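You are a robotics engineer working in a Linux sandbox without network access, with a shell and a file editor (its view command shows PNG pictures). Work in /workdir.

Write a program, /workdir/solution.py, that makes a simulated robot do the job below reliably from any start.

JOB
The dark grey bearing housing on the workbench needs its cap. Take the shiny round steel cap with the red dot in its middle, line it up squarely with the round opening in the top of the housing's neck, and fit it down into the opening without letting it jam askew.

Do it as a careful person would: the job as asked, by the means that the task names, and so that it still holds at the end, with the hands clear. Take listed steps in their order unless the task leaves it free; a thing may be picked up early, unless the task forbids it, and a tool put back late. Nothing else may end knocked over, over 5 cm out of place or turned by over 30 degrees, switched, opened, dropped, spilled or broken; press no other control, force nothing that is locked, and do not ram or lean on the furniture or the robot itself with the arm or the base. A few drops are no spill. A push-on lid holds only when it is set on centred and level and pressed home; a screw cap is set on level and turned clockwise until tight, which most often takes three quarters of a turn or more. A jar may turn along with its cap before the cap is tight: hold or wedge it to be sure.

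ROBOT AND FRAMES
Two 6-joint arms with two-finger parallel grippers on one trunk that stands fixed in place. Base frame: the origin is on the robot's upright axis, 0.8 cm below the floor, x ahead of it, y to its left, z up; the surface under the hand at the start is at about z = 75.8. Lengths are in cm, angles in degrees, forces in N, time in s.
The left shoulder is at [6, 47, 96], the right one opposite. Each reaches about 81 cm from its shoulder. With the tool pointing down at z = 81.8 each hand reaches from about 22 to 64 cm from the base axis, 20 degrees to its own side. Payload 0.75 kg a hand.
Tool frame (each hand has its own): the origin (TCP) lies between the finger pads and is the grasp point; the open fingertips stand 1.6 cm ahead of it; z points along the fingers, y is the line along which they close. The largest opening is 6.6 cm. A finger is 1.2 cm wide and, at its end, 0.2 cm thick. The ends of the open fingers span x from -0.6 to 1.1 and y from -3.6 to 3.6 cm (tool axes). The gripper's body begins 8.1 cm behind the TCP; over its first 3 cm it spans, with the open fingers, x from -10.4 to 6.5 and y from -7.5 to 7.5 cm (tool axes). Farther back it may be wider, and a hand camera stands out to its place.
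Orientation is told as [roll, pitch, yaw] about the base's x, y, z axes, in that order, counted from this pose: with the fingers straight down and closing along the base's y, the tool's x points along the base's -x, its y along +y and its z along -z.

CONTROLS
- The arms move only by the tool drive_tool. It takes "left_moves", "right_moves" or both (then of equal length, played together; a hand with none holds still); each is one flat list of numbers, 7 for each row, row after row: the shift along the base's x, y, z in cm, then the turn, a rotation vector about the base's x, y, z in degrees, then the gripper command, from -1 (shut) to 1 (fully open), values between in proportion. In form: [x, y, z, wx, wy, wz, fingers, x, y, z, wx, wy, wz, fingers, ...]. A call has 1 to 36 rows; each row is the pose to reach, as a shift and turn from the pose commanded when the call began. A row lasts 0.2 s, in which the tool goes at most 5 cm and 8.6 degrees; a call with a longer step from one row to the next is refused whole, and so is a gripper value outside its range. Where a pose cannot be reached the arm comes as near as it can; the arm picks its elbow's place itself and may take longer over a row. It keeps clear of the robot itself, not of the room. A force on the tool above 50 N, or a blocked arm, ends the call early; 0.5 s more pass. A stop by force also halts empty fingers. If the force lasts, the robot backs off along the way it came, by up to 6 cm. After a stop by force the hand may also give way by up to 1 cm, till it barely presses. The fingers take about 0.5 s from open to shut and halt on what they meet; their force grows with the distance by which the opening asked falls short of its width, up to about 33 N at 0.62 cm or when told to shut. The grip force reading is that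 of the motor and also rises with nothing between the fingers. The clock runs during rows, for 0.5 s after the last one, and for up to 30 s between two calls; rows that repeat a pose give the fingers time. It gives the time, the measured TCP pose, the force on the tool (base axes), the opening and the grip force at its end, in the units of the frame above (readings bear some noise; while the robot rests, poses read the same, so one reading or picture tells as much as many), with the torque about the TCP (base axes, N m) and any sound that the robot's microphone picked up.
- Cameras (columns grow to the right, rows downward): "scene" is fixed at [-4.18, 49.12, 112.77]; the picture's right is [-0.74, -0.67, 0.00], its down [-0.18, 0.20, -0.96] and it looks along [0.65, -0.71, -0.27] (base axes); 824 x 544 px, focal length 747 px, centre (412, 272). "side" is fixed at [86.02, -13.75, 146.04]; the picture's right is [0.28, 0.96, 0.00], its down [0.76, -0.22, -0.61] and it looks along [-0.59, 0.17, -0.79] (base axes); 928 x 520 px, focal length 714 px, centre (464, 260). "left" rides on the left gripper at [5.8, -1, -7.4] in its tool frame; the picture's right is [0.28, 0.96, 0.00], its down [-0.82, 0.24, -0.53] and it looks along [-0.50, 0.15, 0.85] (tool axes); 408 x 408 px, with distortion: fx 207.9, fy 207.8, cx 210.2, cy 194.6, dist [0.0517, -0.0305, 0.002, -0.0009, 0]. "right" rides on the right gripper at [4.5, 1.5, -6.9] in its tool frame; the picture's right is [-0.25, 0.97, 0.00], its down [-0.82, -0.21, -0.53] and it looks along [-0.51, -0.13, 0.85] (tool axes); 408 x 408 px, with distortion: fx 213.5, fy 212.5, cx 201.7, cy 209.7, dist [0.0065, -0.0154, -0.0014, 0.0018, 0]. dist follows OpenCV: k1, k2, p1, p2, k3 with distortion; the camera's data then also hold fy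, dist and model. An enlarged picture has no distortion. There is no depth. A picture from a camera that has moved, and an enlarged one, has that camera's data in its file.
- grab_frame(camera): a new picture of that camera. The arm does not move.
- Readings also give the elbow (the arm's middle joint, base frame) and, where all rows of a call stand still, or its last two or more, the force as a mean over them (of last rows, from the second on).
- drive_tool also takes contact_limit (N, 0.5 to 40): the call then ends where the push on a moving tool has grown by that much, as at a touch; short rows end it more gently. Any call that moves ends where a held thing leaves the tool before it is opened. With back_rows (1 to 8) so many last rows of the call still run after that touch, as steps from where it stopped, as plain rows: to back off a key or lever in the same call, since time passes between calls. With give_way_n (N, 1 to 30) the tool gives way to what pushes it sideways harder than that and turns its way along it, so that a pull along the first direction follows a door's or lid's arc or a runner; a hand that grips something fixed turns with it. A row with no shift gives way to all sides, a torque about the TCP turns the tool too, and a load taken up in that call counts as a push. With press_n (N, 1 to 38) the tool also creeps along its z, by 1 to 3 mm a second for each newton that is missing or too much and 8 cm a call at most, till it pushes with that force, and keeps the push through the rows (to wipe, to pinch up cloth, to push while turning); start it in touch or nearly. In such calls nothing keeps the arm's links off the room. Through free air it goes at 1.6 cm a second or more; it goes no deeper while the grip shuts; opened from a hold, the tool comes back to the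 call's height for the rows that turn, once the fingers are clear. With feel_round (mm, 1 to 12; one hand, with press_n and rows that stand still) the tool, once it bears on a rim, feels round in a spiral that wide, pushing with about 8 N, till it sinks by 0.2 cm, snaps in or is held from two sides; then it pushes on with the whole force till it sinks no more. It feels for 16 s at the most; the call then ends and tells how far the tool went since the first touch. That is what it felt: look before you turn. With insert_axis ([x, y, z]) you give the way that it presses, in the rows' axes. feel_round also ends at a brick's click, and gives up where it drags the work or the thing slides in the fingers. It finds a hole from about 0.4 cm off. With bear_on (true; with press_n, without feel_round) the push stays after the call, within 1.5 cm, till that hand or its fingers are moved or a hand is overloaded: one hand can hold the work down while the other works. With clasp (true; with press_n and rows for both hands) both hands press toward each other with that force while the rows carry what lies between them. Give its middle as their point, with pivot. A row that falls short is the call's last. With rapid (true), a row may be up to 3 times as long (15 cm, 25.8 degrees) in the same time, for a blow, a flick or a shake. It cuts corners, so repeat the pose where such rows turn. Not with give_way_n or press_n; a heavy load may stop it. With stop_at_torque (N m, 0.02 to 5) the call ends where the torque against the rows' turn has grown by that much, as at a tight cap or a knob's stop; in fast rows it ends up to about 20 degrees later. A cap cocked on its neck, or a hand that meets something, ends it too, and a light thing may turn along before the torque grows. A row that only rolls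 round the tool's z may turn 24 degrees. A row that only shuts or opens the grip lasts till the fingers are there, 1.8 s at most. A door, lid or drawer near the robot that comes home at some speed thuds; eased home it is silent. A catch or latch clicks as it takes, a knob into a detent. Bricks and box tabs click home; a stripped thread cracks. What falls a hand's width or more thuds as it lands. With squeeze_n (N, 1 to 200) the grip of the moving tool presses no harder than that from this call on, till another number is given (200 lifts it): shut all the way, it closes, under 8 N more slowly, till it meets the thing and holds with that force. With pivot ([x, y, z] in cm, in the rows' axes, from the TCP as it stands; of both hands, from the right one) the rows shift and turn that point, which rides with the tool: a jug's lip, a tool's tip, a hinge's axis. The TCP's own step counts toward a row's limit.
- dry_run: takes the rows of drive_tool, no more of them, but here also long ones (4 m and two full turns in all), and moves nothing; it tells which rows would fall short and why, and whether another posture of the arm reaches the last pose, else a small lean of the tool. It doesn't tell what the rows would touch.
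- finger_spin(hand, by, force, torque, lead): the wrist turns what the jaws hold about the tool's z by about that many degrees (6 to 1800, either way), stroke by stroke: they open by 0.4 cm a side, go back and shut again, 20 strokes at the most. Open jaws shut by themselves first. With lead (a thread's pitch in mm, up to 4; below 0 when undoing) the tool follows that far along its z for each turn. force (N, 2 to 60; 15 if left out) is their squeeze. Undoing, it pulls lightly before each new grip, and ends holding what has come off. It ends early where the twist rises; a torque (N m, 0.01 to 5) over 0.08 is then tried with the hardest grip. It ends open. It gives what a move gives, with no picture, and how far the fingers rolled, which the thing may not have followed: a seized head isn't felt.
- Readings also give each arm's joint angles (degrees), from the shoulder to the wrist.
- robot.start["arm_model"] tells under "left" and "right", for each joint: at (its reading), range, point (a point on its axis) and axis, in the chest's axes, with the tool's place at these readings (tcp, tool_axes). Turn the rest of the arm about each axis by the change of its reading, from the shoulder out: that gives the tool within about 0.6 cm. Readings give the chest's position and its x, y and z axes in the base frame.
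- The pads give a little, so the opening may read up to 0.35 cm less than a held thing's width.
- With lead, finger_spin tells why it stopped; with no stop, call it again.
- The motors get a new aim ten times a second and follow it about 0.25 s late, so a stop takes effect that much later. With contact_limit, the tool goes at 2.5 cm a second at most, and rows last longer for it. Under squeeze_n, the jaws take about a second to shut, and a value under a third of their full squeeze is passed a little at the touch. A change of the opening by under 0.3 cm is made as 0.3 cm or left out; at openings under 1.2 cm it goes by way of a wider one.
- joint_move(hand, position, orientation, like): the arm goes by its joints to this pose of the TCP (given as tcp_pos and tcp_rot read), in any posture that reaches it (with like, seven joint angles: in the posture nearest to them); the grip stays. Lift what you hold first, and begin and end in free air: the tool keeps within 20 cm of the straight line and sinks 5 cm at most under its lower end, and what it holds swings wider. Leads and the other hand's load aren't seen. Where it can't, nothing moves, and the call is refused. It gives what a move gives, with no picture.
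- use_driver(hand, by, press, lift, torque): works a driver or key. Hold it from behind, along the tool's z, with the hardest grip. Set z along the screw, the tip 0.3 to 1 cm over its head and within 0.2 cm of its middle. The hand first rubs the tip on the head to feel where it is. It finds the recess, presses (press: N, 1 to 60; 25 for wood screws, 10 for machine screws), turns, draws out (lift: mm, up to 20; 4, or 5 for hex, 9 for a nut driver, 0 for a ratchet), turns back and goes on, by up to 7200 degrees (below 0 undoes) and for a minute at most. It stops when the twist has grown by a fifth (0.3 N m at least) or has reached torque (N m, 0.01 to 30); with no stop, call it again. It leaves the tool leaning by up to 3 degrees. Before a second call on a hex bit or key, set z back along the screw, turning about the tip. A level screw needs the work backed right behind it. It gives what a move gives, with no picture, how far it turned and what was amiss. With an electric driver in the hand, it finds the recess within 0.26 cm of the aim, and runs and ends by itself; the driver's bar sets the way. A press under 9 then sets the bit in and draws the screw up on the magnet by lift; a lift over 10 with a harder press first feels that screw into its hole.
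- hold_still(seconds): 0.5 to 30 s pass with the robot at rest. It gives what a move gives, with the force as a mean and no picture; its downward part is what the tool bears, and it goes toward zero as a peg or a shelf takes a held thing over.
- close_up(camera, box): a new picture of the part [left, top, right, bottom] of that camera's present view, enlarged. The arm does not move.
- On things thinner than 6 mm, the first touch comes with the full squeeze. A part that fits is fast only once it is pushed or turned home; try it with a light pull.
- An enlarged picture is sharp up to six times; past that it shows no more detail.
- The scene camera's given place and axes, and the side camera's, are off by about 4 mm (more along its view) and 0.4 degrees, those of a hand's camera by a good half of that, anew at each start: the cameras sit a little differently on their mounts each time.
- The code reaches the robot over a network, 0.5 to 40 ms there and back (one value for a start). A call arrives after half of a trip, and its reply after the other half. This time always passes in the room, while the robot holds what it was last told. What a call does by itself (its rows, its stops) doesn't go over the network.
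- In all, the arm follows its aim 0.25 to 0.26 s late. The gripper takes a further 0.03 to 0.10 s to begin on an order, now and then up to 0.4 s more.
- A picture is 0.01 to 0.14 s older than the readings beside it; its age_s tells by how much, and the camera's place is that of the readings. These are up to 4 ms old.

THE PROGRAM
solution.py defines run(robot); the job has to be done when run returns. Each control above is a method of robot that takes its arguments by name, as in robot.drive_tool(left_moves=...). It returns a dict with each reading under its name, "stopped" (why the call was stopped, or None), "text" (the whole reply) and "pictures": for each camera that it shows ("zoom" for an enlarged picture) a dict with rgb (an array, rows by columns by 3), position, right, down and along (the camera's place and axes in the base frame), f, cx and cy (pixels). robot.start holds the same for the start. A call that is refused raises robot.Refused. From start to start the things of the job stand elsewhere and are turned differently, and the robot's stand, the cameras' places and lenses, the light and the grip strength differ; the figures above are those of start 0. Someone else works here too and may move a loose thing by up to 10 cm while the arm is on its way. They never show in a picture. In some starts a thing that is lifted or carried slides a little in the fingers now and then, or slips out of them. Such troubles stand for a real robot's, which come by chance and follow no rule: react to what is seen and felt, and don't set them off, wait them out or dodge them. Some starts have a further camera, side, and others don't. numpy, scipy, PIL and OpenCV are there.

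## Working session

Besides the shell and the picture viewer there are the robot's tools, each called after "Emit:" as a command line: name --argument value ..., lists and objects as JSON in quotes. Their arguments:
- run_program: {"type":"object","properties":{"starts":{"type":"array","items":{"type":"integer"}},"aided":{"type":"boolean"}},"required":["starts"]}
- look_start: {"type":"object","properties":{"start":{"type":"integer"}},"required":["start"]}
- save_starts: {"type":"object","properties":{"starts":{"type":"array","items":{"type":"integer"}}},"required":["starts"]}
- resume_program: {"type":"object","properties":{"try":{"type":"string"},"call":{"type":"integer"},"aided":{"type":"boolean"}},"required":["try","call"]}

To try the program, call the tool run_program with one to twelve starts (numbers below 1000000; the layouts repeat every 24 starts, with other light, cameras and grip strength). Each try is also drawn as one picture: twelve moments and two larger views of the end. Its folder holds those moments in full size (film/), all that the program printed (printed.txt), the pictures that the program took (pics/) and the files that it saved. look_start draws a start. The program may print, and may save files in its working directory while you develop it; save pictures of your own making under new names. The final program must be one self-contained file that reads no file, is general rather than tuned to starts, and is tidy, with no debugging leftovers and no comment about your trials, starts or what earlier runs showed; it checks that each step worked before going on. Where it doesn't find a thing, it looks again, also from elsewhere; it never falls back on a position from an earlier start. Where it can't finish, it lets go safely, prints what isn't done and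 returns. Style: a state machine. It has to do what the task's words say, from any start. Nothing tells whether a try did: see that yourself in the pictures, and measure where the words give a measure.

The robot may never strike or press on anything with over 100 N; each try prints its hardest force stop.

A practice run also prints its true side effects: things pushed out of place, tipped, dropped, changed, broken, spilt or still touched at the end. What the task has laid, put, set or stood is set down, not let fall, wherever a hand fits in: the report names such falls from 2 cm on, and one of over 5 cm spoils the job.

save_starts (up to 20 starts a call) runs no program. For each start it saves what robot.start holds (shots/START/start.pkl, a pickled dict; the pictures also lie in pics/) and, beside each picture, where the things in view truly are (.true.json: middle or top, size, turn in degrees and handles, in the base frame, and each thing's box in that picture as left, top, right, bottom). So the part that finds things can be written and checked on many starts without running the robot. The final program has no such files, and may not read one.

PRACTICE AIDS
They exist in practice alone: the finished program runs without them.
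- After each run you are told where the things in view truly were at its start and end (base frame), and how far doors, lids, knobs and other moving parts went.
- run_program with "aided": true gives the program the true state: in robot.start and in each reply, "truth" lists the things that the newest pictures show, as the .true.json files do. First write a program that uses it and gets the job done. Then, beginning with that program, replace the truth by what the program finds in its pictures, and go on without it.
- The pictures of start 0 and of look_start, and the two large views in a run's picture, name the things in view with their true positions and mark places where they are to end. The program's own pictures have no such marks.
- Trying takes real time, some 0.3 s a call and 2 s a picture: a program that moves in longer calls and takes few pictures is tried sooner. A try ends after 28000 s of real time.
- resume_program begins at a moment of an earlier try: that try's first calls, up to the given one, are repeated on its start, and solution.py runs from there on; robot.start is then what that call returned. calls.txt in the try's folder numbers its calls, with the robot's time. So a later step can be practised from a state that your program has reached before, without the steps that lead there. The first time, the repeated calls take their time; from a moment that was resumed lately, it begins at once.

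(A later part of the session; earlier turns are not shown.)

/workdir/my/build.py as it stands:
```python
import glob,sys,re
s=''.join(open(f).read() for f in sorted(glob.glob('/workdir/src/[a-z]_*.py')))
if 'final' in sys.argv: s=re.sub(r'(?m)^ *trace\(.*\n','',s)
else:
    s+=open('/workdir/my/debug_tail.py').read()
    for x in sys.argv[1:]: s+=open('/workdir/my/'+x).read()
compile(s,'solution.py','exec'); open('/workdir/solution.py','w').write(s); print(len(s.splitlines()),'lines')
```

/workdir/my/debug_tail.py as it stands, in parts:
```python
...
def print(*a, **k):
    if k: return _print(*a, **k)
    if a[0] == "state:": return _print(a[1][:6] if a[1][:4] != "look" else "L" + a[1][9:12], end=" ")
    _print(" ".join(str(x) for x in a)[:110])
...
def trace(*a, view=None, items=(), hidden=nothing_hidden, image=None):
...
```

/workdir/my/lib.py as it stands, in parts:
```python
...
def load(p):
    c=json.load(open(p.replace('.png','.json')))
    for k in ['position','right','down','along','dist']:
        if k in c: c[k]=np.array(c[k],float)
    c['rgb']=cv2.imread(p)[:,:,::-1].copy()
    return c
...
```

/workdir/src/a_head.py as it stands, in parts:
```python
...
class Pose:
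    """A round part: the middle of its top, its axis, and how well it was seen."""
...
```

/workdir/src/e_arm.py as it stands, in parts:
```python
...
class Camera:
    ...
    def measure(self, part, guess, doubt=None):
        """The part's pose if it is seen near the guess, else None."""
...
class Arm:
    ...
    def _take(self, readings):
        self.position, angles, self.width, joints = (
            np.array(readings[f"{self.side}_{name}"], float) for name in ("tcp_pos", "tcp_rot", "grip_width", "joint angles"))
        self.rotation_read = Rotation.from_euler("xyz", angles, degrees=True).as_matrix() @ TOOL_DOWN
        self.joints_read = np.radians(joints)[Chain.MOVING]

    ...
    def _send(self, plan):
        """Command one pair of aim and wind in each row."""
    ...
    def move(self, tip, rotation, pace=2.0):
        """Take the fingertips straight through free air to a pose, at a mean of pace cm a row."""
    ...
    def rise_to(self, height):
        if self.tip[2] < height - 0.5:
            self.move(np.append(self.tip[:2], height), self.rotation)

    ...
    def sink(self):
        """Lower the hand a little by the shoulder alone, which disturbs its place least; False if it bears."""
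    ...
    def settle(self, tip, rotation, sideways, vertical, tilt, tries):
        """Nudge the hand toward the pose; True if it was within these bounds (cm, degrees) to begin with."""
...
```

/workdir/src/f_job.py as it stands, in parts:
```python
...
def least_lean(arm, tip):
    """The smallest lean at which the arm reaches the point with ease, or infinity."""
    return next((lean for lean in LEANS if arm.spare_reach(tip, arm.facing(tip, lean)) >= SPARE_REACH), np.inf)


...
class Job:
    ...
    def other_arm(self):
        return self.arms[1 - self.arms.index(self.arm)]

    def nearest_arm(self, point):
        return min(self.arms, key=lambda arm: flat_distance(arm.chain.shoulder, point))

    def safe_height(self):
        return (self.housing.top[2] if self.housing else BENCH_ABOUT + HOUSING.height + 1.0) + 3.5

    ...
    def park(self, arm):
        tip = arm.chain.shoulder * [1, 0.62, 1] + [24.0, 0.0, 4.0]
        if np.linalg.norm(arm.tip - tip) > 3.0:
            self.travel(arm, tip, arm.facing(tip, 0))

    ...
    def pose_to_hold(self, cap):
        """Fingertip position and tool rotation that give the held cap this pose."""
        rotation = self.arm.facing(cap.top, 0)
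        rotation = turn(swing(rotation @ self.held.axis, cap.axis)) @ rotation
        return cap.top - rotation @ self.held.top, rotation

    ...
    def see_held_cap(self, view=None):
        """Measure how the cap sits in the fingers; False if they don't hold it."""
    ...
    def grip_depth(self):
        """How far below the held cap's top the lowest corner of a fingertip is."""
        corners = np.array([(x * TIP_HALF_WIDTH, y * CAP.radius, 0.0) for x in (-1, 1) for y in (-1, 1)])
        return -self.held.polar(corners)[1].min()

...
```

Emit:
resume_program --try "018_start118" --call 135 --aided true

```text
start 118: the program ran to its end; ended at 125 s after 7 calls; force stops 0; side effects: none; picture: runs/020_start118/film.png
truly, at the start (base frame, cm): steel cap middle [49.1, -15.4, 75.6], turned 90.0 degrees; bearing housing bore top [44.2, 4.7, 76.6], turned 89.0 degrees; bearing housing middle [44.2, 4.7, 78.6], turned 89.0 degrees; combination pliers middle [55.0, 0.5, 75.7], turned 74.0 degrees; combination pliers handle middle [56.8, 0.1, 75.7], turned to 0.0 degrees (shut 0.0, open 32.0); steel hammer middle [54.8, 24.1, 76.5], turned 90.0 degrees; bent washer middle [62.8, 17.8, 75.3], turned 140.0 degrees; bent washer's raised half middle [63.8, 16.9, 75.3], turned to 0.0 degrees (shut 0.0, open 30.0); tied copper hank middle [70.4, -10.8, 76.5], turned 101.0 degrees; tied copper hank middle [69.4, 11.9, 76.2], turned 86.0 degrees
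truly, at the end (base frame, cm): steel cap middle [44.1, 4.7, 77.2], turned 129.0 degrees; bearing housing middle [44.2, 4.7, 78.6], turned 89.0 degrees; combination pliers middle [55.0, 0.5, 75.7], turned 74.0 degrees; combination pliers handle middle [56.8, 0.1, 75.7], turned to 0.0 degrees (shut 0.0, open 32.0); bent washer middle [62.8, 17.8, 75.3], turned 140.0 degrees; bent washer's raised half middle [63.8, 16.9, 75.3], turned to 0.0 degrees (shut 0.0, open 30.0); tied copper hank middle [69.4, 11.9, 76.2], turned 86.0 degrees; steel hammer middle [54.8, 24.1, 76.5], turned 90.0 degrees; tied copper hank middle [70.4, -10.8, 76.5], turned 101.0 degrees; copper scrap tray middle [75.6, -17.1, 77.7], turned 91.0 degrees; long screwdriver middle [59.6, -40.6, 76.0], turned 94.0 degrees
truly, parts that move: combination pliers handle turns from 0 (shut) to 32 (open) degrees: 0 at the start, 0 to 0 on the way, 0 at the end; bent washer's raised half turns from 0 (shut) to 30 (open) degrees: 0 at the start, 0 to 0 on the way, 0 at the end
0.7000000000000028 5.02 0.2 [([44.1, 4.7, 77.2], 129.0, 0)] []
0.091 [([44.1, 4.7, 77.2], 129.0, 0)]
0.078 [([44.1, 4.7, 77.2], 129.0, 0)]
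0.088 [([44.1, 4.7, 77.2], 129.0, 0)]
0.098 [([44.1, 4.7, 77.2], 129.0, 0)]
0.085 [([44.1, 4.7, 77.2], 129.0, 0)]
0.105 [([44.1, 4.7, 77.2], 129.0, 0)]
```

```bash
cd /workdir; cat > solution.py <<'E'
def cap(r):
    return [ (t['centre'],t['yaw'],t['tilt']) for t in r.get("truth",[]) if 'cap' in str(t.get('name'))]
def run(robot):
    r=robot.hold_still(seconds=0.73); t0=r["time"]
    g=2*5/6.6-1
    r=robot.drive_tool(left_moves=[0,0,0,0,0,0,g])
    print(r["time"]-t0, r["left_grip_width"], r["left_tcp_pos"], cap(r), [l for l in r["text"].splitlines() if 'sound' in l or 'hear' in l])
E
```

```text
(no output)
```

Emit:
resume_program --try "018_start118" --call 135 --aided true

```text
start 118: the program ran to its end; ended at 126 s after 2 calls; force stops 0; side effects: none; picture: runs/021_start118/film.png
truly, at the start (base frame, cm): steel cap middle [49.1, -15.4, 75.6], turned 90.0 degrees; bearing housing bore top [44.2, 4.7, 76.6], turned 89.0 degrees; bearing housing middle [44.2, 4.7, 78.6], turned 89.0 degrees; combination pliers middle [55.0, 0.5, 75.7], turned 74.0 degrees; combination pliers handle middle [56.8, 0.1, 75.7], turned to 0.0 degrees (shut 0.0, open 32.0); steel hammer middle [54.8, 24.1, 76.5], turned 90.0 degrees; bent washer middle [62.8, 17.8, 75.3], turned 140.0 degrees; bent washer's raised half middle [63.8, 16.9, 75.3], turned to 0.0 degrees (shut 0.0, open 30.0); tied copper hank middle [70.4, -10.8, 76.5], turned 101.0 degrees; tied copper hank middle [69.4, 11.9, 76.2], turned 86.0 degrees
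truly, at the end (base frame, cm): steel cap middle [44.1, 4.7, 77.2], turned 127.0 degrees; bearing housing middle [44.2, 4.7, 78.6], turned 89.0 degrees; combination pliers middle [55.0, 0.5, 75.7], turned 74.0 degrees; combination pliers handle middle [56.8, 0.1, 75.7], turned to 0.0 degrees (shut 0.0, open 32.0); bent washer middle [62.8, 17.8, 75.3], turned 140.0 degrees; bent washer's raised half middle [63.8, 16.9, 75.3], turned to 0.0 degrees (shut 0.0, open 30.0); tied copper hank middle [69.4, 11.9, 76.2], turned 86.0 degrees; steel hammer middle [54.8, 24.1, 76.5], turned 90.0 degrees; tied copper hank middle [70.4, -10.8, 76.5], turned 101.0 degrees; copper scrap tray middle [75.6, -17.1, 77.7], turned 91.0 degrees; long screwdriver middle [59.6, -40.6, 76.0], turned 94.0 degrees
truly, parts that move: combination pliers handle turns from 0 (shut) to 32 (open) degrees: 0 at the start, 0 to 0 on the way, 0 at the end; bent washer's raised half turns from 0 (shut) to 30 (open) degrees: 0 at the start, 0 to 0 on the way, 0 at the end
0.9000000000000057 5.02 [44.18, 4.86, 83.81] [([44.1, 4.7, 77.2], 127.0, 0)] []
```

```bash
cd /workdir; cat > solution.py <<'E'
import os
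def cap(r):
    return [ (t['centre'],t['yaw'],t['tilt']) for t in r.get("truth",[]) if 'cap' in str(t.get('name'))]
def run(robot):
    import time
    d=int.from_bytes(os.urandom(1),'big')/255*0.3
    time.sleep(d); t0=robot.start["time"]
    g=2*5/6.6-1
    r=robot.drive_tool(left_moves=[0,0,0,0,0,0,g]*4)
    print(round(d,3), round(r["time"]-t0-d,2), r["left_tcp_pos"], cap(r))
E
```

```text
(no output)
```

Emit:
resume_program --try "018_start118" --call 135 --aided true

```text
start 118: the program ran to its end; ended at 125 s after 1 calls; force stops 0; side effects: none; picture: runs/022_start118/film.png
truly, at the start (base frame, cm): steel cap middle [49.1, -15.4, 75.6], turned 90.0 degrees; bearing housing bore top [44.2, 4.7, 76.6], turned 89.0 degrees; bearing housing middle [44.2, 4.7, 78.6], turned 89.0 degrees; combination pliers middle [55.0, 0.5, 75.7], turned 74.0 degrees; combination pliers handle middle [56.8, 0.1, 75.7], turned to 0.0 degrees (shut 0.0, open 32.0); steel hammer middle [54.8, 24.1, 76.5], turned 90.0 degrees; bent washer middle [62.8, 17.8, 75.3], turned 140.0 degrees; bent washer's raised half middle [63.8, 16.9, 75.3], turned to 0.0 degrees (shut 0.0, open 30.0); tied copper hank middle [70.4, -10.8, 76.5], turned 101.0 degrees; tied copper hank middle [69.4, 11.9, 76.2], turned 86.0 degrees
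truly, at the end (base frame, cm): steel cap middle [44.1, 4.7, 78.2], turned 120.0 degrees; bearing housing middle [44.2, 4.7, 78.6], turned 89.0 degrees; combination pliers middle [55.0, 0.5, 75.7], turned 74.0 degrees; combination pliers handle middle [56.8, 0.1, 75.7], turned to 0.0 degrees (shut 0.0, open 32.0); bent washer middle [62.8, 17.8, 75.3], turned 140.0 degrees; bent washer's raised half middle [63.8, 16.9, 75.3], turned to 0.0 degrees (shut 0.0, open 30.0); tied copper hank middle [69.4, 11.9, 76.2], turned 86.0 degrees; steel hammer middle [54.8, 24.1, 76.5], turned 90.0 degrees; tied copper hank middle [70.4, -10.8, 76.5], turned 101.0 degrees; copper scrap tray middle [75.6, -17.1, 77.7], turned 91.0 degrees; long screwdriver middle [59.6, -40.6, 76.0], turned 94.0 degrees
truly, parts that move: combination pliers handle turns from 0 (shut) to 32 (open) degrees: 0 at the start, 0 to 0 on the way, 0 at the end; bent washer's raised half turns from 0 (shut) to 30 (open) degrees: 0 at the start, 0 to 0 on the way, 0 at the end
0.019 1.28 [44.19, 4.86, 83.81] [([44.1, 4.7, 78.2], 120.0, 40)]
```

Emit:
resume_program --try "018_start118" --call 135 --aided true

```text
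start 118: the program ran to its end; ended at 126 s after 1 calls; force stops 0; side effects: none; picture: runs/023_start118/film.png
truly, at the start (base frame, cm): steel cap middle [49.1, -15.4, 75.6], turned 90.0 degrees; bearing housing bore top [44.2, 4.7, 76.6], turned 89.0 degrees; bearing housing middle [44.2, 4.7, 78.6], turned 89.0 degrees; combination pliers middle [55.0, 0.5, 75.7], turned 74.0 degrees; combination pliers handle middle [56.8, 0.1, 75.7], turned to 0.0 degrees (shut 0.0, open 32.0); steel hammer middle [54.8, 24.1, 76.5], turned 90.0 degrees; bent washer middle [62.8, 17.8, 75.3], turned 140.0 degrees; bent washer's raised half middle [63.8, 16.9, 75.3], turned to 0.0 degrees (shut 0.0, open 30.0); tied copper hank middle [70.4, -10.8, 76.5], turned 101.0 degrees; tied copper hank middle [69.4, 11.9, 76.2], turned 86.0 degrees
truly, at the end (base frame, cm): steel cap middle [44.1, 4.7, 77.2], turned 128.0 degrees; bearing housing middle [44.2, 4.7, 78.6], turned 89.0 degrees; combination pliers middle [55.0, 0.5, 75.7], turned 74.0 degrees; combination pliers handle middle [56.8, 0.1, 75.7], turned to 0.0 degrees (shut 0.0, open 32.0); bent washer middle [62.8, 17.8, 75.3], turned 140.0 degrees; bent washer's raised half middle [63.8, 16.9, 75.3], turned to 0.0 degrees (shut 0.0, open 30.0); tied copper hank middle [69.4, 11.9, 76.2], turned 86.0 degrees; steel hammer middle [54.8, 24.1, 76.5], turned 90.0 degrees; tied copper hank middle [70.4, -10.8, 76.5], turned 101.0 degrees; copper scrap tray middle [75.6, -17.1, 77.7], turned 91.0 degrees; long screwdriver middle [59.6, -40.6, 76.0], turned 94.0 degrees
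truly, parts that move: combination pliers handle turns from 0 (shut) to 32 (open) degrees: 0 at the start, 0 to 0 on the way, 0 at the end; bent washer's raised half turns from 0 (shut) to 30 (open) degrees: 0 at the start, 0 to 0 on the way, 0 at the end
0.275 1.42 [44.19, 4.86, 83.81] [([44.1, 4.7, 77.2], 128.0, 0)]
```

Emit:
resume_program --try "018_start118" --call 135 --aided true

```text
start 118: the program ran to its end; ended at 125 s after 1 calls; force stops 0; side effects: none; picture: runs/024_start118/film.png
truly, at the start (base frame, cm): steel cap middle [49.1, -15.4, 75.6], turned 90.0 degrees; bearing housing bore top [44.2, 4.7, 76.6], turned 89.0 degrees; bearing housing middle [44.2, 4.7, 78.6], turned 89.0 degrees; combination pliers middle [55.0, 0.5, 75.7], turned 74.0 degrees; combination pliers handle middle [56.8, 0.1, 75.7], turned to 0.0 degrees (shut 0.0, open 32.0); steel hammer middle [54.8, 24.1, 76.5], turned 90.0 degrees; bent washer middle [62.8, 17.8, 75.3], turned 140.0 degrees; bent washer's raised half middle [63.8, 16.9, 75.3], turned to 0.0 degrees (shut 0.0, open 30.0); tied copper hank middle [70.4, -10.8, 76.5], turned 101.0 degrees; tied copper hank middle [69.4, 11.9, 76.2], turned 86.0 degrees
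truly, at the end (base frame, cm): steel cap middle [44.3, 4.7, 77.2], turned 128.0 degrees; bearing housing middle [44.2, 4.7, 78.6], turned 89.0 degrees; combination pliers middle [55.0, 0.5, 75.7], turned 74.0 degrees; combination pliers handle middle [56.8, 0.1, 75.7], turned to 0.0 degrees (shut 0.0, open 32.0); bent washer middle [62.8, 17.8, 75.3], turned 140.0 degrees; bent washer's raised half middle [63.8, 16.9, 75.3], turned to 0.0 degrees (shut 0.0, open 30.0); tied copper hank middle [69.4, 11.9, 76.2], turned 86.0 degrees; steel hammer middle [54.8, 24.1, 76.5], turned 90.0 degrees; tied copper hank middle [70.4, -10.8, 76.5], turned 101.0 degrees; copper scrap tray middle [75.6, -17.1, 77.7], turned 91.0 degrees; long screwdriver middle [59.6, -40.6, 76.0], turned 94.0 degrees
truly, parts that move: combination pliers handle turns from 0 (shut) to 32 (open) degrees: 0 at the start, 0 to 0 on the way, 0 at the end; bent washer's raised half turns from 0 (shut) to 30 (open) degrees: 0 at the start, 0 to 0 on the way, 0 at the end
0.185 1.42 [44.19, 4.86, 83.81] [([44.3, 4.7, 77.2], 128.0, 0)]
```

Emit:
resume_program --try "018_start118" --call 135 --aided true

```text
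start 118: the program ran to its end; ended at 125 s after 1 calls; force stops 0; side effects: none; picture: runs/025_start118/film.png
truly, at the start (base frame, cm): steel cap middle [49.1, -15.4, 75.6], turned 90.0 degrees; bearing housing bore top [44.2, 4.7, 76.6], turned 89.0 degrees; bearing housing middle [44.2, 4.7, 78.6], turned 89.0 degrees; combination pliers middle [55.0, 0.5, 75.7], turned 74.0 degrees; combination pliers handle middle [56.8, 0.1, 75.7], turned to 0.0 degrees (shut 0.0, open 32.0); steel hammer middle [54.8, 24.1, 76.5], turned 90.0 degrees; bent washer middle [62.8, 17.8, 75.3], turned 140.0 degrees; bent washer's raised half middle [63.8, 16.9, 75.3], turned to 0.0 degrees (shut 0.0, open 30.0); tied copper hank middle [70.4, -10.8, 76.5], turned 101.0 degrees; tied copper hank middle [69.4, 11.9, 76.2], turned 86.0 degrees
truly, at the end (base frame, cm): steel cap middle [44.2, 4.7, 77.2], turned 125.0 degrees; bearing housing middle [44.2, 4.7, 78.6], turned 89.0 degrees; combination pliers middle [55.0, 0.5, 75.7], turned 74.0 degrees; combination pliers handle middle [56.8, 0.1, 75.7], turned to 0.0 degrees (shut 0.0, open 32.0); bent washer middle [62.8, 17.8, 75.3], turned 140.0 degrees; bent washer's raised half middle [63.8, 16.9, 75.3], turned to 0.0 degrees (shut 0.0, open 30.0); tied copper hank middle [69.4, 11.9, 76.2], turned 86.0 degrees; steel hammer middle [54.8, 24.1, 76.5], turned 90.0 degrees; tied copper hank middle [70.4, -10.8, 76.5], turned 101.0 degrees; copper scrap tray middle [75.6, -17.1, 77.7], turned 91.0 degrees; long screwdriver middle [59.6, -40.6, 76.0], turned 94.0 degrees
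truly, parts that move: combination pliers handle turns from 0 (shut) to 32 (open) degrees: 0 at the start, 0 to 0 on the way, 0 at the end; bent washer's raised half turns from 0 (shut) to 30 (open) degrees: 0 at the start, 0 to 0 on the way, 0 at the end
0.142 1.26 [44.19, 4.86, 83.81] [([44.2, 4.7, 77.2], 125.0, 0)]
```

Emit:
save_starts --starts '[118]'

```text
shots/118: start.pkl, pics/000_scene.true.json, pics/000_right.true.json, pics/000_left.true.json, pics/000_side.true.json
```

```bash
cd /workdir; cat > solution.py <<'E'
import os
def cap(r):
    return [ (t['centre'],t['yaw'],t['tilt']) for t in r.get("truth",[]) if 'cap' in str(t.get('name'))]
def run(robot):
    import time
    r=robot.drive_tool(left_moves=[0,0,0,0,0,0,-1]*2, squeeze_n=5)
    print(r["left_grip_width"], r["left_gripper_force"], r["left_tcp_pos"], cap(r))
    d=int.from_bytes(os.urandom(1),'big')/255*2
    time.sleep(d)
    g=2*5/6.6-1
    r=robot.drive_tool(left_moves=[0,0,0,0,0,0,g]*4)
    print(round(d,3), r["left_grip_width"], r["left_tcp_pos"], cap(r))
E
```

```text
(no output)
```

Emit:
resume_program --try "018_start118" --call 135 --aided true

```text
start 118: the program ran to its end; ended at 128 s after 2 calls; force stops 0; side effects: none; picture: runs/027_start118/film.png
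truly, at the start (base frame, cm): steel cap middle [49.1, -15.4, 75.6], turned 90.0 degrees; bearing housing bore top [44.2, 4.7, 76.6], turned 89.0 degrees; bearing housing middle [44.2, 4.7, 78.6], turned 89.0 degrees; combination pliers middle [55.0, 0.5, 75.7], turned 74.0 degrees; combination pliers handle middle [56.8, 0.1, 75.7], turned to 0.0 degrees (shut 0.0, open 32.0); steel hammer middle [54.8, 24.1, 76.5], turned 90.0 degrees; bent washer middle [62.8, 17.8, 75.3], turned 140.0 degrees; bent washer's raised half middle [63.8, 16.9, 75.3], turned to 0.0 degrees (shut 0.0, open 30.0); tied copper hank middle [70.4, -10.8, 76.5], turned 101.0 degrees; tied copper hank middle [69.4, 11.9, 76.2], turned 86.0 degrees
truly, at the end (base frame, cm): steel cap middle [44.2, 4.7, 77.2], turned 129.0 degrees; bearing housing middle [44.2, 4.7, 78.6], turned 89.0 degrees; combination pliers middle [55.0, 0.5, 75.7], turned 74.0 degrees; combination pliers handle middle [56.8, 0.1, 75.7], turned to 0.0 degrees (shut 0.0, open 32.0); bent washer middle [62.8, 17.8, 75.3], turned 140.0 degrees; bent washer's raised half middle [63.8, 16.9, 75.3], turned to 0.0 degrees (shut 0.0, open 30.0); tied copper hank middle [69.4, 11.9, 76.2], turned 86.0 degrees; steel hammer middle [54.8, 24.1, 76.5], turned 90.0 degrees; tied copper hank middle [70.4, -10.8, 76.5], turned 101.0 degrees; copper scrap tray middle [75.6, -17.1, 77.7], turned 91.0 degrees; long screwdriver middle [59.6, -40.6, 76.0], turned 94.0 degrees
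truly, parts that move: combination pliers handle turns from 0 (shut) to 32 (open) degrees: 0 at the start, 0 to 0 on the way, 0 at the end; bent washer's raised half turns from 0 (shut) to 30 (open) degrees: 0 at the start, 0 to 0 on the way, 0 at the end
3.89 8.0 [44.21, 4.88, 83.81] [([44.1, 4.8, 82.5], 127.0, 0)]
1.906 4.99 [44.18, 4.86, 83.81] [([44.2, 4.7, 77.2], 129.0, 0)]
```

Emit:
resume_program --try "018_start118" --call 135 --aided true

```text
start 118: the program ran to its end; ended at 128 s after 2 calls; force stops 0; side effects: none; picture: runs/028_start118/film.png
truly, at the start (base frame, cm): steel cap middle [49.1, -15.4, 75.6], turned 90.0 degrees; bearing housing bore top [44.2, 4.7, 76.6], turned 89.0 degrees; bearing housing middle [44.2, 4.7, 78.6], turned 89.0 degrees; combination pliers middle [55.0, 0.5, 75.7], turned 74.0 degrees; combination pliers handle middle [56.8, 0.1, 75.7], turned to 0.0 degrees (shut 0.0, open 32.0); steel hammer middle [54.8, 24.1, 76.5], turned 90.0 degrees; bent washer middle [62.8, 17.8, 75.3], turned 140.0 degrees; bent washer's raised half middle [63.8, 16.9, 75.3], turned to 0.0 degrees (shut 0.0, open 30.0); tied copper hank middle [70.4, -10.8, 76.5], turned 101.0 degrees; tied copper hank middle [69.4, 11.9, 76.2], turned 86.0 degrees
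truly, at the end (base frame, cm): steel cap middle [44.1, 4.7, 77.2], turned 128.0 degrees; bearing housing middle [44.2, 4.7, 78.6], turned 89.0 degrees; combination pliers middle [55.0, 0.5, 75.7], turned 74.0 degrees; combination pliers handle middle [56.8, 0.1, 75.7], turned to 0.0 degrees (shut 0.0, open 32.0); bent washer middle [62.8, 17.8, 75.3], turned 140.0 degrees; bent washer's raised half middle [63.8, 16.9, 75.3], turned to 0.0 degrees (shut 0.0, open 30.0); tied copper hank middle [69.4, 11.9, 76.2], turned 86.0 degrees; steel hammer middle [54.8, 24.1, 76.5], turned 90.0 degrees; tied copper hank middle [70.4, -10.8, 76.5], turned 101.0 degrees; copper scrap tray middle [75.6, -17.1, 77.7], turned 91.0 degrees; long screwdriver middle [59.6, -40.6, 76.0], turned 94.0 degrees
truly, parts that move: combination pliers handle turns from 0 (shut) to 32 (open) degrees: 0 at the start, 0 to 0 on the way, 0 at the end; bent washer's raised half turns from 0 (shut) to 30 (open) degrees: 0 at the start, 0 to 0 on the way, 0 at the end
3.89 8.0 [44.21, 4.88, 83.81] [([44.1, 4.8, 82.5], 127.0, 0)]
1.812 4.99 [44.18, 4.86, 83.81] [([44.1, 4.7, 77.2], 128.0, 0)]
```

Emit:
resume_program --try "018_start118" --call 135 --aided true

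```text
start 118: the program ran to its end; ended at 128 s after 2 calls; force stops 0; side effects: none; picture: runs/029_start118/film.png
truly, at the start (base frame, cm): steel cap middle [49.1, -15.4, 75.6], turned 90.0 degrees; bearing housing bore top [44.2, 4.7, 76.6], turned 89.0 degrees; bearing housing middle [44.2, 4.7, 78.6], turned 89.0 degrees; combination pliers middle [55.0, 0.5, 75.7], turned 74.0 degrees; combination pliers handle middle [56.8, 0.1, 75.7], turned to 0.0 degrees (shut 0.0, open 32.0); steel hammer middle [54.8, 24.1, 76.5], turned 90.0 degrees; bent washer middle [62.8, 17.8, 75.3], turned 140.0 degrees; bent washer's raised half middle [63.8, 16.9, 75.3], turned to 0.0 degrees (shut 0.0, open 30.0); tied copper hank middle [70.4, -10.8, 76.5], turned 101.0 degrees; tied copper hank middle [69.4, 11.9, 76.2], turned 86.0 degrees
truly, at the end (base frame, cm): steel cap middle [44.1, 4.7, 77.2], turned 128.0 degrees; bearing housing middle [44.2, 4.7, 78.6], turned 89.0 degrees; combination pliers middle [55.0, 0.5, 75.7], turned 74.0 degrees; combination pliers handle middle [56.8, 0.1, 75.7], turned to 0.0 degrees (shut 0.0, open 32.0); bent washer middle [62.8, 17.8, 75.3], turned 140.0 degrees; bent washer's raised half middle [63.8, 16.9, 75.3], turned to 0.0 degrees (shut 0.0, open 30.0); tied copper hank middle [69.4, 11.9, 76.2], turned 86.0 degrees; steel hammer middle [54.8, 24.1, 76.5], turned 90.0 degrees; tied copper hank middle [70.4, -10.8, 76.5], turned 101.0 degrees; copper scrap tray middle [75.6, -17.1, 77.7], turned 91.0 degrees; long screwdriver middle [59.6, -40.6, 76.0], turned 94.0 degrees
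truly, parts that move: combination pliers handle turns from 0 (shut) to 32 (open) degrees: 0 at the start, 0 to 0 on the way, 0 at the end; bent washer's raised half turns from 0 (shut) to 30 (open) degrees: 0 at the start, 0 to 0 on the way, 0 at the end
3.89 8.0 [44.21, 4.88, 83.81] [([44.1, 4.8, 82.5], 127.0, 0)]
1.827 4.99 [44.18, 4.86, 83.81] [([44.1, 4.7, 77.2], 128.0, 0)]
```

```bash
cd /workdir; cat > my/x_spin.py <<'E'


_k = [0]
def _truth(self):
    r = self.robot.grab_frame(camera=self.arm.side)
    t = [t for t in r["truth"] if t["name"] == "steel cap"][0]
    return np.array(t["centre"] + [t["yaw"], t["tilt"]], float)
def carry(self):
    arm = self.arm
    pose = self.pose_to_hold(Pose(self.cap.top + 4.8 * UP, UP))
    arm.move(*pose, pace=1.0); arm.settle(*pose, 0.3, 0.2, 1.0, 6); arm.sink()
    if not self.see_held_cap(): return self.look_for_cap
    k = _k[0] % 4; _k[0] += 1
    eased = (arm.aim - arm.wind + arm.DEAD_BAND / 2, arm.DEAD_BAND / 2)
    arm._send([eased])
    self.see_held_cap(); a = _truth(self); before = self.cap
    go = lambda w, n=2, **kw: arm._take(self.robot.drive_tool(**{arm.side + "_moves": [0, 0, 0, 0, 0, 0, 2 * w / WIDEST - 1] * n}, **kw))
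    if k == 0: go(5.0)
    if k == 1: go(6.6)
    if k == 2: go(0, squeeze_n=4); go(5.0)
    if k == 3: go(4.2)
    go(5.0, squeeze_n=200); arm.grip = 2 * 5 / WIDEST - 1
    b = _truth(self)
    c = arm.camera.measure(CAP, Pose(before.top - 4.7 * UP, UP), 2.0)
    R = arm.rotation
    trace("SPIN", k, (b - a)[:2] @ R[:2, :2], (b - a)[3], a[4], b[4], (c.top - before.top)[:2] @ R[:2, :2] if c else None, self.held.top, self.held.axis, self.grip_depth())
    self.held = None
    if c: self.cap = c
    arm.rise_to(self.safe_height())
    return None if _k[0] >= 28 else self.plan if c else self.look_for_cap
Job.carry = carry
Job.MOST_STEPS = 200
_p2 = print
def print(*a, **k):
    if k or a[0] != "state:": _p2(*a, **k)
E
python3 my/build.py x_spin.py
```

```text
1279 lines
```

Emit:
run_program --starts '[116,118]' --aided true

```text
start 116: the program ran to its end; ended at 637 s after 765 calls; force stops 0; side effects: none; picture: runs/030_start116/film.png
truly, at the start (base frame, cm): steel cap middle [35.8, -11.2, 76.1], turned 94.0 degrees; bearing housing bore top [33.0, 8.8, 77.1], turned 93.0 degrees; bearing housing middle [33.0, 8.8, 79.1], turned 93.0 degrees; combination pliers middle [44.8, -2.0, 76.2], turned 98.0 degrees; combination pliers handle middle [46.5, -1.6, 76.2], turned to 0.0 degrees (shut 0.0, open 32.0); long screwdriver middle [43.5, -36.5, 76.5], turned 84.0 degrees; tied copper hank middle [59.0, -5.1, 77.0], turned 104.0 degrees; copper scrap tray middle [64.6, -11.3, 78.2], turned 94.0 degrees; tied copper hank middle [69.2, -18.4, 77.0], turned 169.0 degrees; bent washer middle [50.0, 30.8, 75.7], turned 131.0 degrees; bent washer's raised half middle [50.9, 29.8, 75.7], turned to 0.0 degrees (shut 0.0, open 30.0);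 steel hammer middle [39.8, 34.9, 77.0], turned 109.0 degrees
truly, at the end (base frame, cm): steel cap middle [35.9, -10.9, 76.1], turned 101.0 degrees; bearing housing bore top [33.0, 8.8, 77.1], turned 93.0 degrees; steel hammer middle [39.8, 34.9, 77.0], turned 109.0 degrees; bearing housing middle [33.0, 8.8, 79.1], turned 93.0 degrees; long screwdriver middle [43.5, -36.5, 76.5], turned 84.0 degrees; bent washer middle [50.0, 30.8, 75.7], turned 131.0 degrees; bent washer's raised half middle [50.9, 29.8, 75.7], turned to 0.0 degrees (shut 0.0, open 30.0); combination pliers middle [44.8, -2.0, 76.2], turned 98.0 degrees; combination pliers handle middle [46.5, -1.6, 76.2], turned to 0.0 degrees (shut 0.0, open 32.0); tied copper hank middle [61.5, 18.0, 76.7], turned 109.0 degrees; scrap scale tare button middle [56.3, -51.3, 77.4], slid to -0.0 (shut 0.0, open 0.2); tied copper hank middle [59.0, -5.1, 77.0], turned 104.0 degrees
truly, parts that move: combination pliers handle turns from 0 (shut) to 32 (open) degrees: 0 at the start, 0 to 0 on the way, 0 at the end; bent washer's raised half turns from 0 (shut) to 30 (open) degrees: 0 at the start, 0 to 0 on the way, 0 at the end; scrap scale tare button slides from 0 (shut) to 2 (open) mm: -0 at the start, -0 to -0 on the way, -0 at the end
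NOT DONE: the cap is not in the housing.

start 118: the program ran to its end; ended at 899 s after 1125 calls; force stops 0; side effects: none; picture: runs/030_start118/film.png
truly, at the start (base frame, cm): steel cap middle [49.1, -15.4, 75.6], turned 90.0 degrees; bearing housing bore top [44.2, 4.7, 76.6], turned 89.0 degrees; bearing housing middle [44.2, 4.7, 78.6], turned 89.0 degrees; combination pliers middle [55.0, 0.5, 75.7], turned 74.0 degrees; combination pliers handle middle [56.8, 0.1, 75.7], turned to 0.0 degrees (shut 0.0, open 32.0); steel hammer middle [54.8, 24.1, 76.5], turned 90.0 degrees; bent washer middle [62.8, 17.8, 75.3], turned 140.0 degrees; bent washer's raised half middle [63.8, 16.9, 75.3], turned to 0.0 degrees (shut 0.0, open 30.0); tied copper hank middle [70.4, -10.8, 76.5], turned 101.0 degrees; tied copper hank middle [69.4, 11.9, 76.2], turned 86.0 degrees
truly, at the end (base frame, cm): steel cap middle [29.8, -6.7, 75.6], turned 151.0 degrees; steel hammer middle [54.8, 24.1, 76.5], turned 90.0 degrees; bearing housing middle [44.2, 4.7, 78.6], turned 89.0 degrees; long screwdriver middle [59.6, -40.6, 76.0], turned 94.0 degrees; bent washer middle [62.8, 17.8, 75.3], turned 140.0 degrees
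truly, parts that move: combination pliers handle turns from 0 (shut) to 32 (open) degrees: 0 at the start, 0 to 0 on the way, 0 at the end; bent washer's raised half turns from 0 (shut) to 30 (open) degrees: 0 at the start, 0 to 0 on the way, 0 at the end
interrupted: stopped in row 7 (left hand): the held thing left the tool; the commanded pose is now the measure
interrupted: stopped in row 7 (left hand): the held thing left the tool; the commanded pose is now the measure
interrupted: stopped in row 6 (left hand): the held thing left the tool; the commanded pose is now the measure
interrupted: stopped in row 7 (left hand): the held thing left the tool; the commanded pose is now the measure
interrupted: stopped in row 7 (left hand): the held thing left the tool; the commanded pose is now the measure
interrupted: stopped in row 6 (left hand): the held thing left the tool; the commanded pose is now the measure
interrupted: stopped in row 7 (left hand): the held thing left the tool; the commanded pose is now the measure
interrupted: stopped in row 7 (left hand): the held thing left the tool; the commanded pose is now the measure
NOT DONE: the cap is not in the housing.
```

```bash
cd /workdir; for s in 116 118; do grep SPIN runs/030_start$s/log.txt | cut -d' ' -f3- | sort -s -k1,1 | sed 's/  */ /g; s/\.00//g'; echo; done
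```

```text
0 [0. 0.] 0 0 0 [-0.02 0. ] [ 0.01 -0. -0.45] [-0.32 -0. -0.95] 0.56 
0 [-0.13 -0.01] 0 1 0 [-0.08 -0.06] [-0.2 -0.01 -0.44] [-0.31 -0. -0.95] 0.62 
0 [-0.4 -0.04] 0 1 0 [-0.45 -0.07] [-0.18 0. -0.51] [-0.31 0. -0.95] 0.68 
0 [0. 0.] 0 0 0 [-0.01 0.02] [-0.31 0.01 -0.45] [-0.29 -0. -0.96] 0.66 
0 [-0.13 -0.02] 0 0 0 [-0.14 -0.03] [-0.13 -0. -0.51] [-0.31 0. -0.95] 0.67 
0 [-0.13 -0.02] 0 1 0 [-0.1 -0.01] [-0.18 -0.01 -0.51] [-0.31 -0. -0.95] 0.68 
0 [0. 0.] 0 0 0 [0.03 0.01] [-0.23 0. -0.4 ] [-0.29 0. -0.96] 0.59 
1 [0.06 0.08] 0 1 0 [0.09 0.02] [-0.08 -0. -0.51] [-0.3 -0. -0.95] 0.65 
1 [-0.07 0.06] 0 0 0 [-0.03 0.02] [-0.15 -0. -0.37] [-0.3 0. -0.95] 0.54 
1 [0. 0.] 0 0 0 [ 0.06 -0. ] [-0.46 0. -0.55] [-0.3 0. -0.95] 0.81 
1 [-0.06 -0.08] 0 1 0 [-0.1 -0.05] [ 0.12 -0. -0.44] [-0.31 -0. -0.95] 0.52 
1 [0. 0.] 0 0 0 [-0.01 0.01] [-0.27 0. -0.38] [-0.31 0. -0.95] 0.59 
1 [-0.07 0.06] 0 0 0 [-0. 0.06] [-0.3 -0.01 -0.42] [-0.31 0. -0.95] 0.64 
1 [0.13 0.01] 0 1 0 [ 0.19 -0.03] [-0.35 -0.01 -0.58] [-0.3 0. -0.95] 0.79 
2 [0.58 0.28] 0 0 0 [0.61 0.21] [-0.09 0. -0.51] [-0.31 0.01 -0.95] 0.66 
2 [ 0.07 -0.06] 0 0 0 [ 0.05 -0. ] [-0.33 -0.01 -0.5 ] [-0.3 -0. -0.95] 0.71 
2 [ 0.07 -0.06] 0 0 0 [ 0.09 -0.02] [-0.24 -0.01 -0.36] [-0.3 0. -0.95] 0.56 
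2 [0. 0.] 0 0 0 [-0.04 0.01] [-0.18 -0. -0.42] [-0.3 0. -0.95] 0.60 
2 [0.06 0.08] 0 0 0 [ 0.03 -0.02] [-0.06 0. -0.5 ] [-0.31 0.01 -0.95] 0.65 
2 [-0.06 -0.08] 0 1 0 [-0.03 -0.02] [-0.14 0. -0.51] [-0.31 0. -0.95] 0.67 
2 [-0.13 -0.01] 0 0 0 [-0.1 -0.03] [-0.22 0. -0.41] [-0.29 -0. -0.96] 0.59 
3 [0. 0.] 0 0 0 [ 0.01 -0.04] [-0.29 -0. -0.45] [-0.3 0. -0.95] 0.65 
3 [0.27 0.03] 0 1 0 [0.25 0.01] [ 0.07 -0. -0.46] [-0.3 -0. -0.96] 0.56 
3 [0. 0.] 0 0 0 [-0. 0.02] [-0.41 0. -0.52] [-0.3 0. -0.95] 0.76 
3 [-0.06 -0.08] 0 1 0 [-0.06 0.01] [-0.15 0. -0.54] [-0.31 0.01 -0.95] 0.71 
3 [-0.06 -0.08] 0 0 0 [-0.05 -0. ] [-0.23 0. -0.47] [-0.3 0. -0.95] 0.66 
3 [0. 0.] 0 0 0 [ 0.02 -0.02] [-0.18 0. -0.47] [-0.3 0. -0.95] 0.64 
3 [-0.06 -0.08] 0 0 0 [-0.1 -0.05] [-0.16 -0. -0.42] [-0.29 -0.01 -0.96] 0.60 

0 [-0.13 0.05] 0 0 0 [0. 0.06] [-0.16 0.02 -0.38] [-0.19 0. -0.98] 0.49 
0 [-0.04 0.09] 0 0 0 [-0.03 0.05] [-0.27 0.02 -0.58] [-0.2 0. -0.98] 0.72 
0 [-0.52 0.2 ] 0 1 0 [-0.51 0.15] [-0.41 0.02 -0.52] [-0.2 0. -0.98] 0.69 
0 [0. 0.] 0 0 0 [ 0.05 -0.02] [-0.12 0.02 -0.75] [-0.21 0. -0.98] 0.85 
0 [-0.04 0.09] 0 1 0 [-0.05 0.1 ] [ 0.07 0.02 -0.49] [-0.21 0. -0.98] 0.56 
0 [-0.17 0.14] 0 1 0 [-0.09 0.05] [-0.08 0.02 -0.46] [-0.2 0. -0.98] 0.57 
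0 [0. 0.] 0 0 0 [ 0.01 -0. ] [-0.18 0.02 -0.45] [-0.2 -0. -0.98] 0.57 
1 [-0.09 -0.04] 0 0 0 [-0. -0.02] [ 0.1 0.02 -0.44] [-0.22 0. -0.98] 0.51 
1 [0.31 0.03] 0 1 0 [0.29 0.06] [-0.15 0.02 -0.49] [-0.21 0. -0.98] 0.60 
1 [-0.44 0.02] 0 0 0 [-0.49 -0.02] [-0.13 0.02 -0.45] [-0.21 0.01 -0.98] 0.58 
1 [-0.23 -0.21] 0 1 0 [-0.23 -0.18] [-0.13 0.02 -0.27] [-0.21 -0. -0.98] 0.40 
1 [-0.04 0.09] 0 0 0 [0.05 0.02] [-0.16 0.02 -0.49] [-0.21 0. -0.98] 0.62 
1 [-0.27 -0.12] 0 1 0 [-0.22 -0.16] [ 0.01 0.02 -0.52] [-0.22 0. -0.98] 0.61 
1 [-0.17 0.14] 0 1 0 [-0.1 0.05] [-0.04 0.02 -0.52] [-0.21 0. -0.98] 0.62 
2 [ 0.57 -0.07] 0 0 0 [ 0.51 -0.06] [-0.24 0.02 -0.61] [-0.21 0. -0.98] 0.74 
2 [-0.36 -0.16] 0 1 0 [-0.28 -0.18] [-0.12 0.02 -0.58] [-0.21 0. -0.98] 0.69 
2 [-0.01 -0.22] 0 0 0 [ 0.05 -0.15] [-0.17 0.02 -0.67] [-0.21 0. -0.98] 0.80 
2 [ 0.04 -0.09] 0 0 0 [ 0.08 -0.08] [-0.08 0.02 -0.55] [-0.21 -0. -0.98] 0.66 
2 [0. 0.] 0 0 0 [0.06 0. ] [-0.12 0.02 -0.57] [-0.21 0. -0.98] 0.69 
2 [0. 0.] 0 0 0 [ 0.02 -0.02] [-0.2 0.02 -0.71] [-0.21 -0. -0.98] 0.83 
2 [-0.57 -0.16] 0 1 0 [-0.49 -0.15] [-0.02 0.02 -0.47] [-0.21 -0. -0.98] 0.56 
3 [ 0.04 -0.09] 0 1 0 [ 0.11 -0.07] [-0.08 0.02 -0.55] [-0.22 0. -0.98] 0.65 
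3 [-0.31 -0.03] 0 0 0 [-0.2 -0.03] [-0.13 0.02 -0.43] [-0.21 -0. -0.98] 0.54 
3 [-0.35 0.06] 0 1 0 [-0.34 -0. ] [-0.24 0.02 -0.51] [-0.2 -0. -0.98] 0.64 
3 [ 0.04 -0.09] 0 0 0 [ 0.09 -0.04] [-0.25 0.02 -0.46] [-0.21 -0.01 -0.98] 0.61 
3 [0. 0.] 0 0 0 [ 0.08 -0.01] [-0.06 0.02 -0.57] [-0.21 0.01 -0.98] 0.67 
3 [-0.48 0.11] 0 1 0 [-0.5 0.15] [-0.1 0.02 -0.44] [-0.21 0. -0.98] 0.55 
3 [-0.17 0.14] 0 1 0 [-0.14 0.1 ] [-0.01 0.02 -0.39] [-0.21 -0. -0.98] 0.48 
```

```bash
cd /workdir; python3 - <<'E'
import json,glob
for s in range(24):
    o={}
    for f in glob.glob(f'shots/{s}/pics/*.true.json'):
        d=json.load(open(f)); d=d if isinstance(d,list) else d.get('things',d)
        for t in d:
            if t['name'] in('steel cap','bearing housing'): o[t['name'][:5]]=(t.get('centre') or t.get('top'))[:2]
    print(s,o.get('steel'),o.get('beari'),end=' | ')
E
python3 - <<'E'
import re
s=open('/workdir/my/x_spin.py').read()
a=s.index("    if k == 0:"); b=s.index("    go(5.0, squeeze_n=200)")
s=s[:a]+'''    if k == 0: go(5.0)
    if k == 1: go(6.6)
    if k == 2: go(0, squeeze_n=1); go(6.6)
    if k == 3: go(3.7); go(6.6, rapid=True)
'''+s[b:]
s=s.replace("    self.held = None\n","""    self.held = None
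    global GRIP_DEPTH, WANT
    GRIP_DEPTH = _rng.choice([0.5, 0.8]); WANT = _rng.choice([0, 9, 18])
""").replace("_k[0] >= 28","_k[0] >= 48").replace("MOST_STEPS = 200","MOST_STEPS = 300")
s+='''
_rng = np.random.default_rng(); WANT = 0
_cg = choose_grasp
def choose_grasp(arm, cap, housing, goal, bench):
    r = _cg(arm, cap, housing, goal, bench)
    return r and (max(WANT, min(45, least_lean(arm, cap.top + 5 * UP))), r[1])
Job.hold_is_fit = lambda self, margin=0: True
def plan(self):
    self.arm = self.nearest_arm(self.cap.top); self.park(self.other_arm()); return self.approach
Job.plan = plan
def print(*a, **k):
    if k: _p2(*a, **k)
'''
open('/workdir/my/x_spin.py','w').write(s)
E
python3 my/build.py x_spin.py
```

```text
0 [55.5, -8.8] [51.3, 10.2] | 1 [43.4, -13.4] [41.3, 5.9] | 2 [48.2, -8.8] [47.8, 9.4] | 3 [47.0, -5.6] [47.4, 14.8] | 4 [40.9, -1.8] [40.2, 16.8] | 5 [38.1, -8.9] [33.9, 11.4] | 6 [54.0, -11.4] [48.4, 9.0] | 7 None None | 8 [45.1, -12.2] [42.9, 8.1] | 9 [45.4, -16.7] [44.1, 3.7] | 10 [44.4, 3.1] [41.2, 22.1] | 11 [45.4, -10.7] [42.0, 8.0] | 12 [50.1, -7.2] [47.9, 12.9] | 13 [44.5, -7.2] [44.7, 10.8] | 14 [46.1, -18.0] [46.8, 1.9] | 15 [46.5, -12.1] [44.6, 9.6] | 16 [34.7, -15.4] [33.0, 5.2] | 17 [48.3, -12.9] [49.4, 7.9] | 18 [44.4, -1.6] [44.2, 17.0] | 19 [52.4, -3.2] [51.1, 16.8] | 20 [35.8, -11.2] [33.0, 8.8] | 21 [47.4, -19.7] [47.2, 1.8] | 22 [49.1, -15.4] [44.2, 4.7] | 23 [51.1, -15.5] [49.1, 4.1] | 1293 lines
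```

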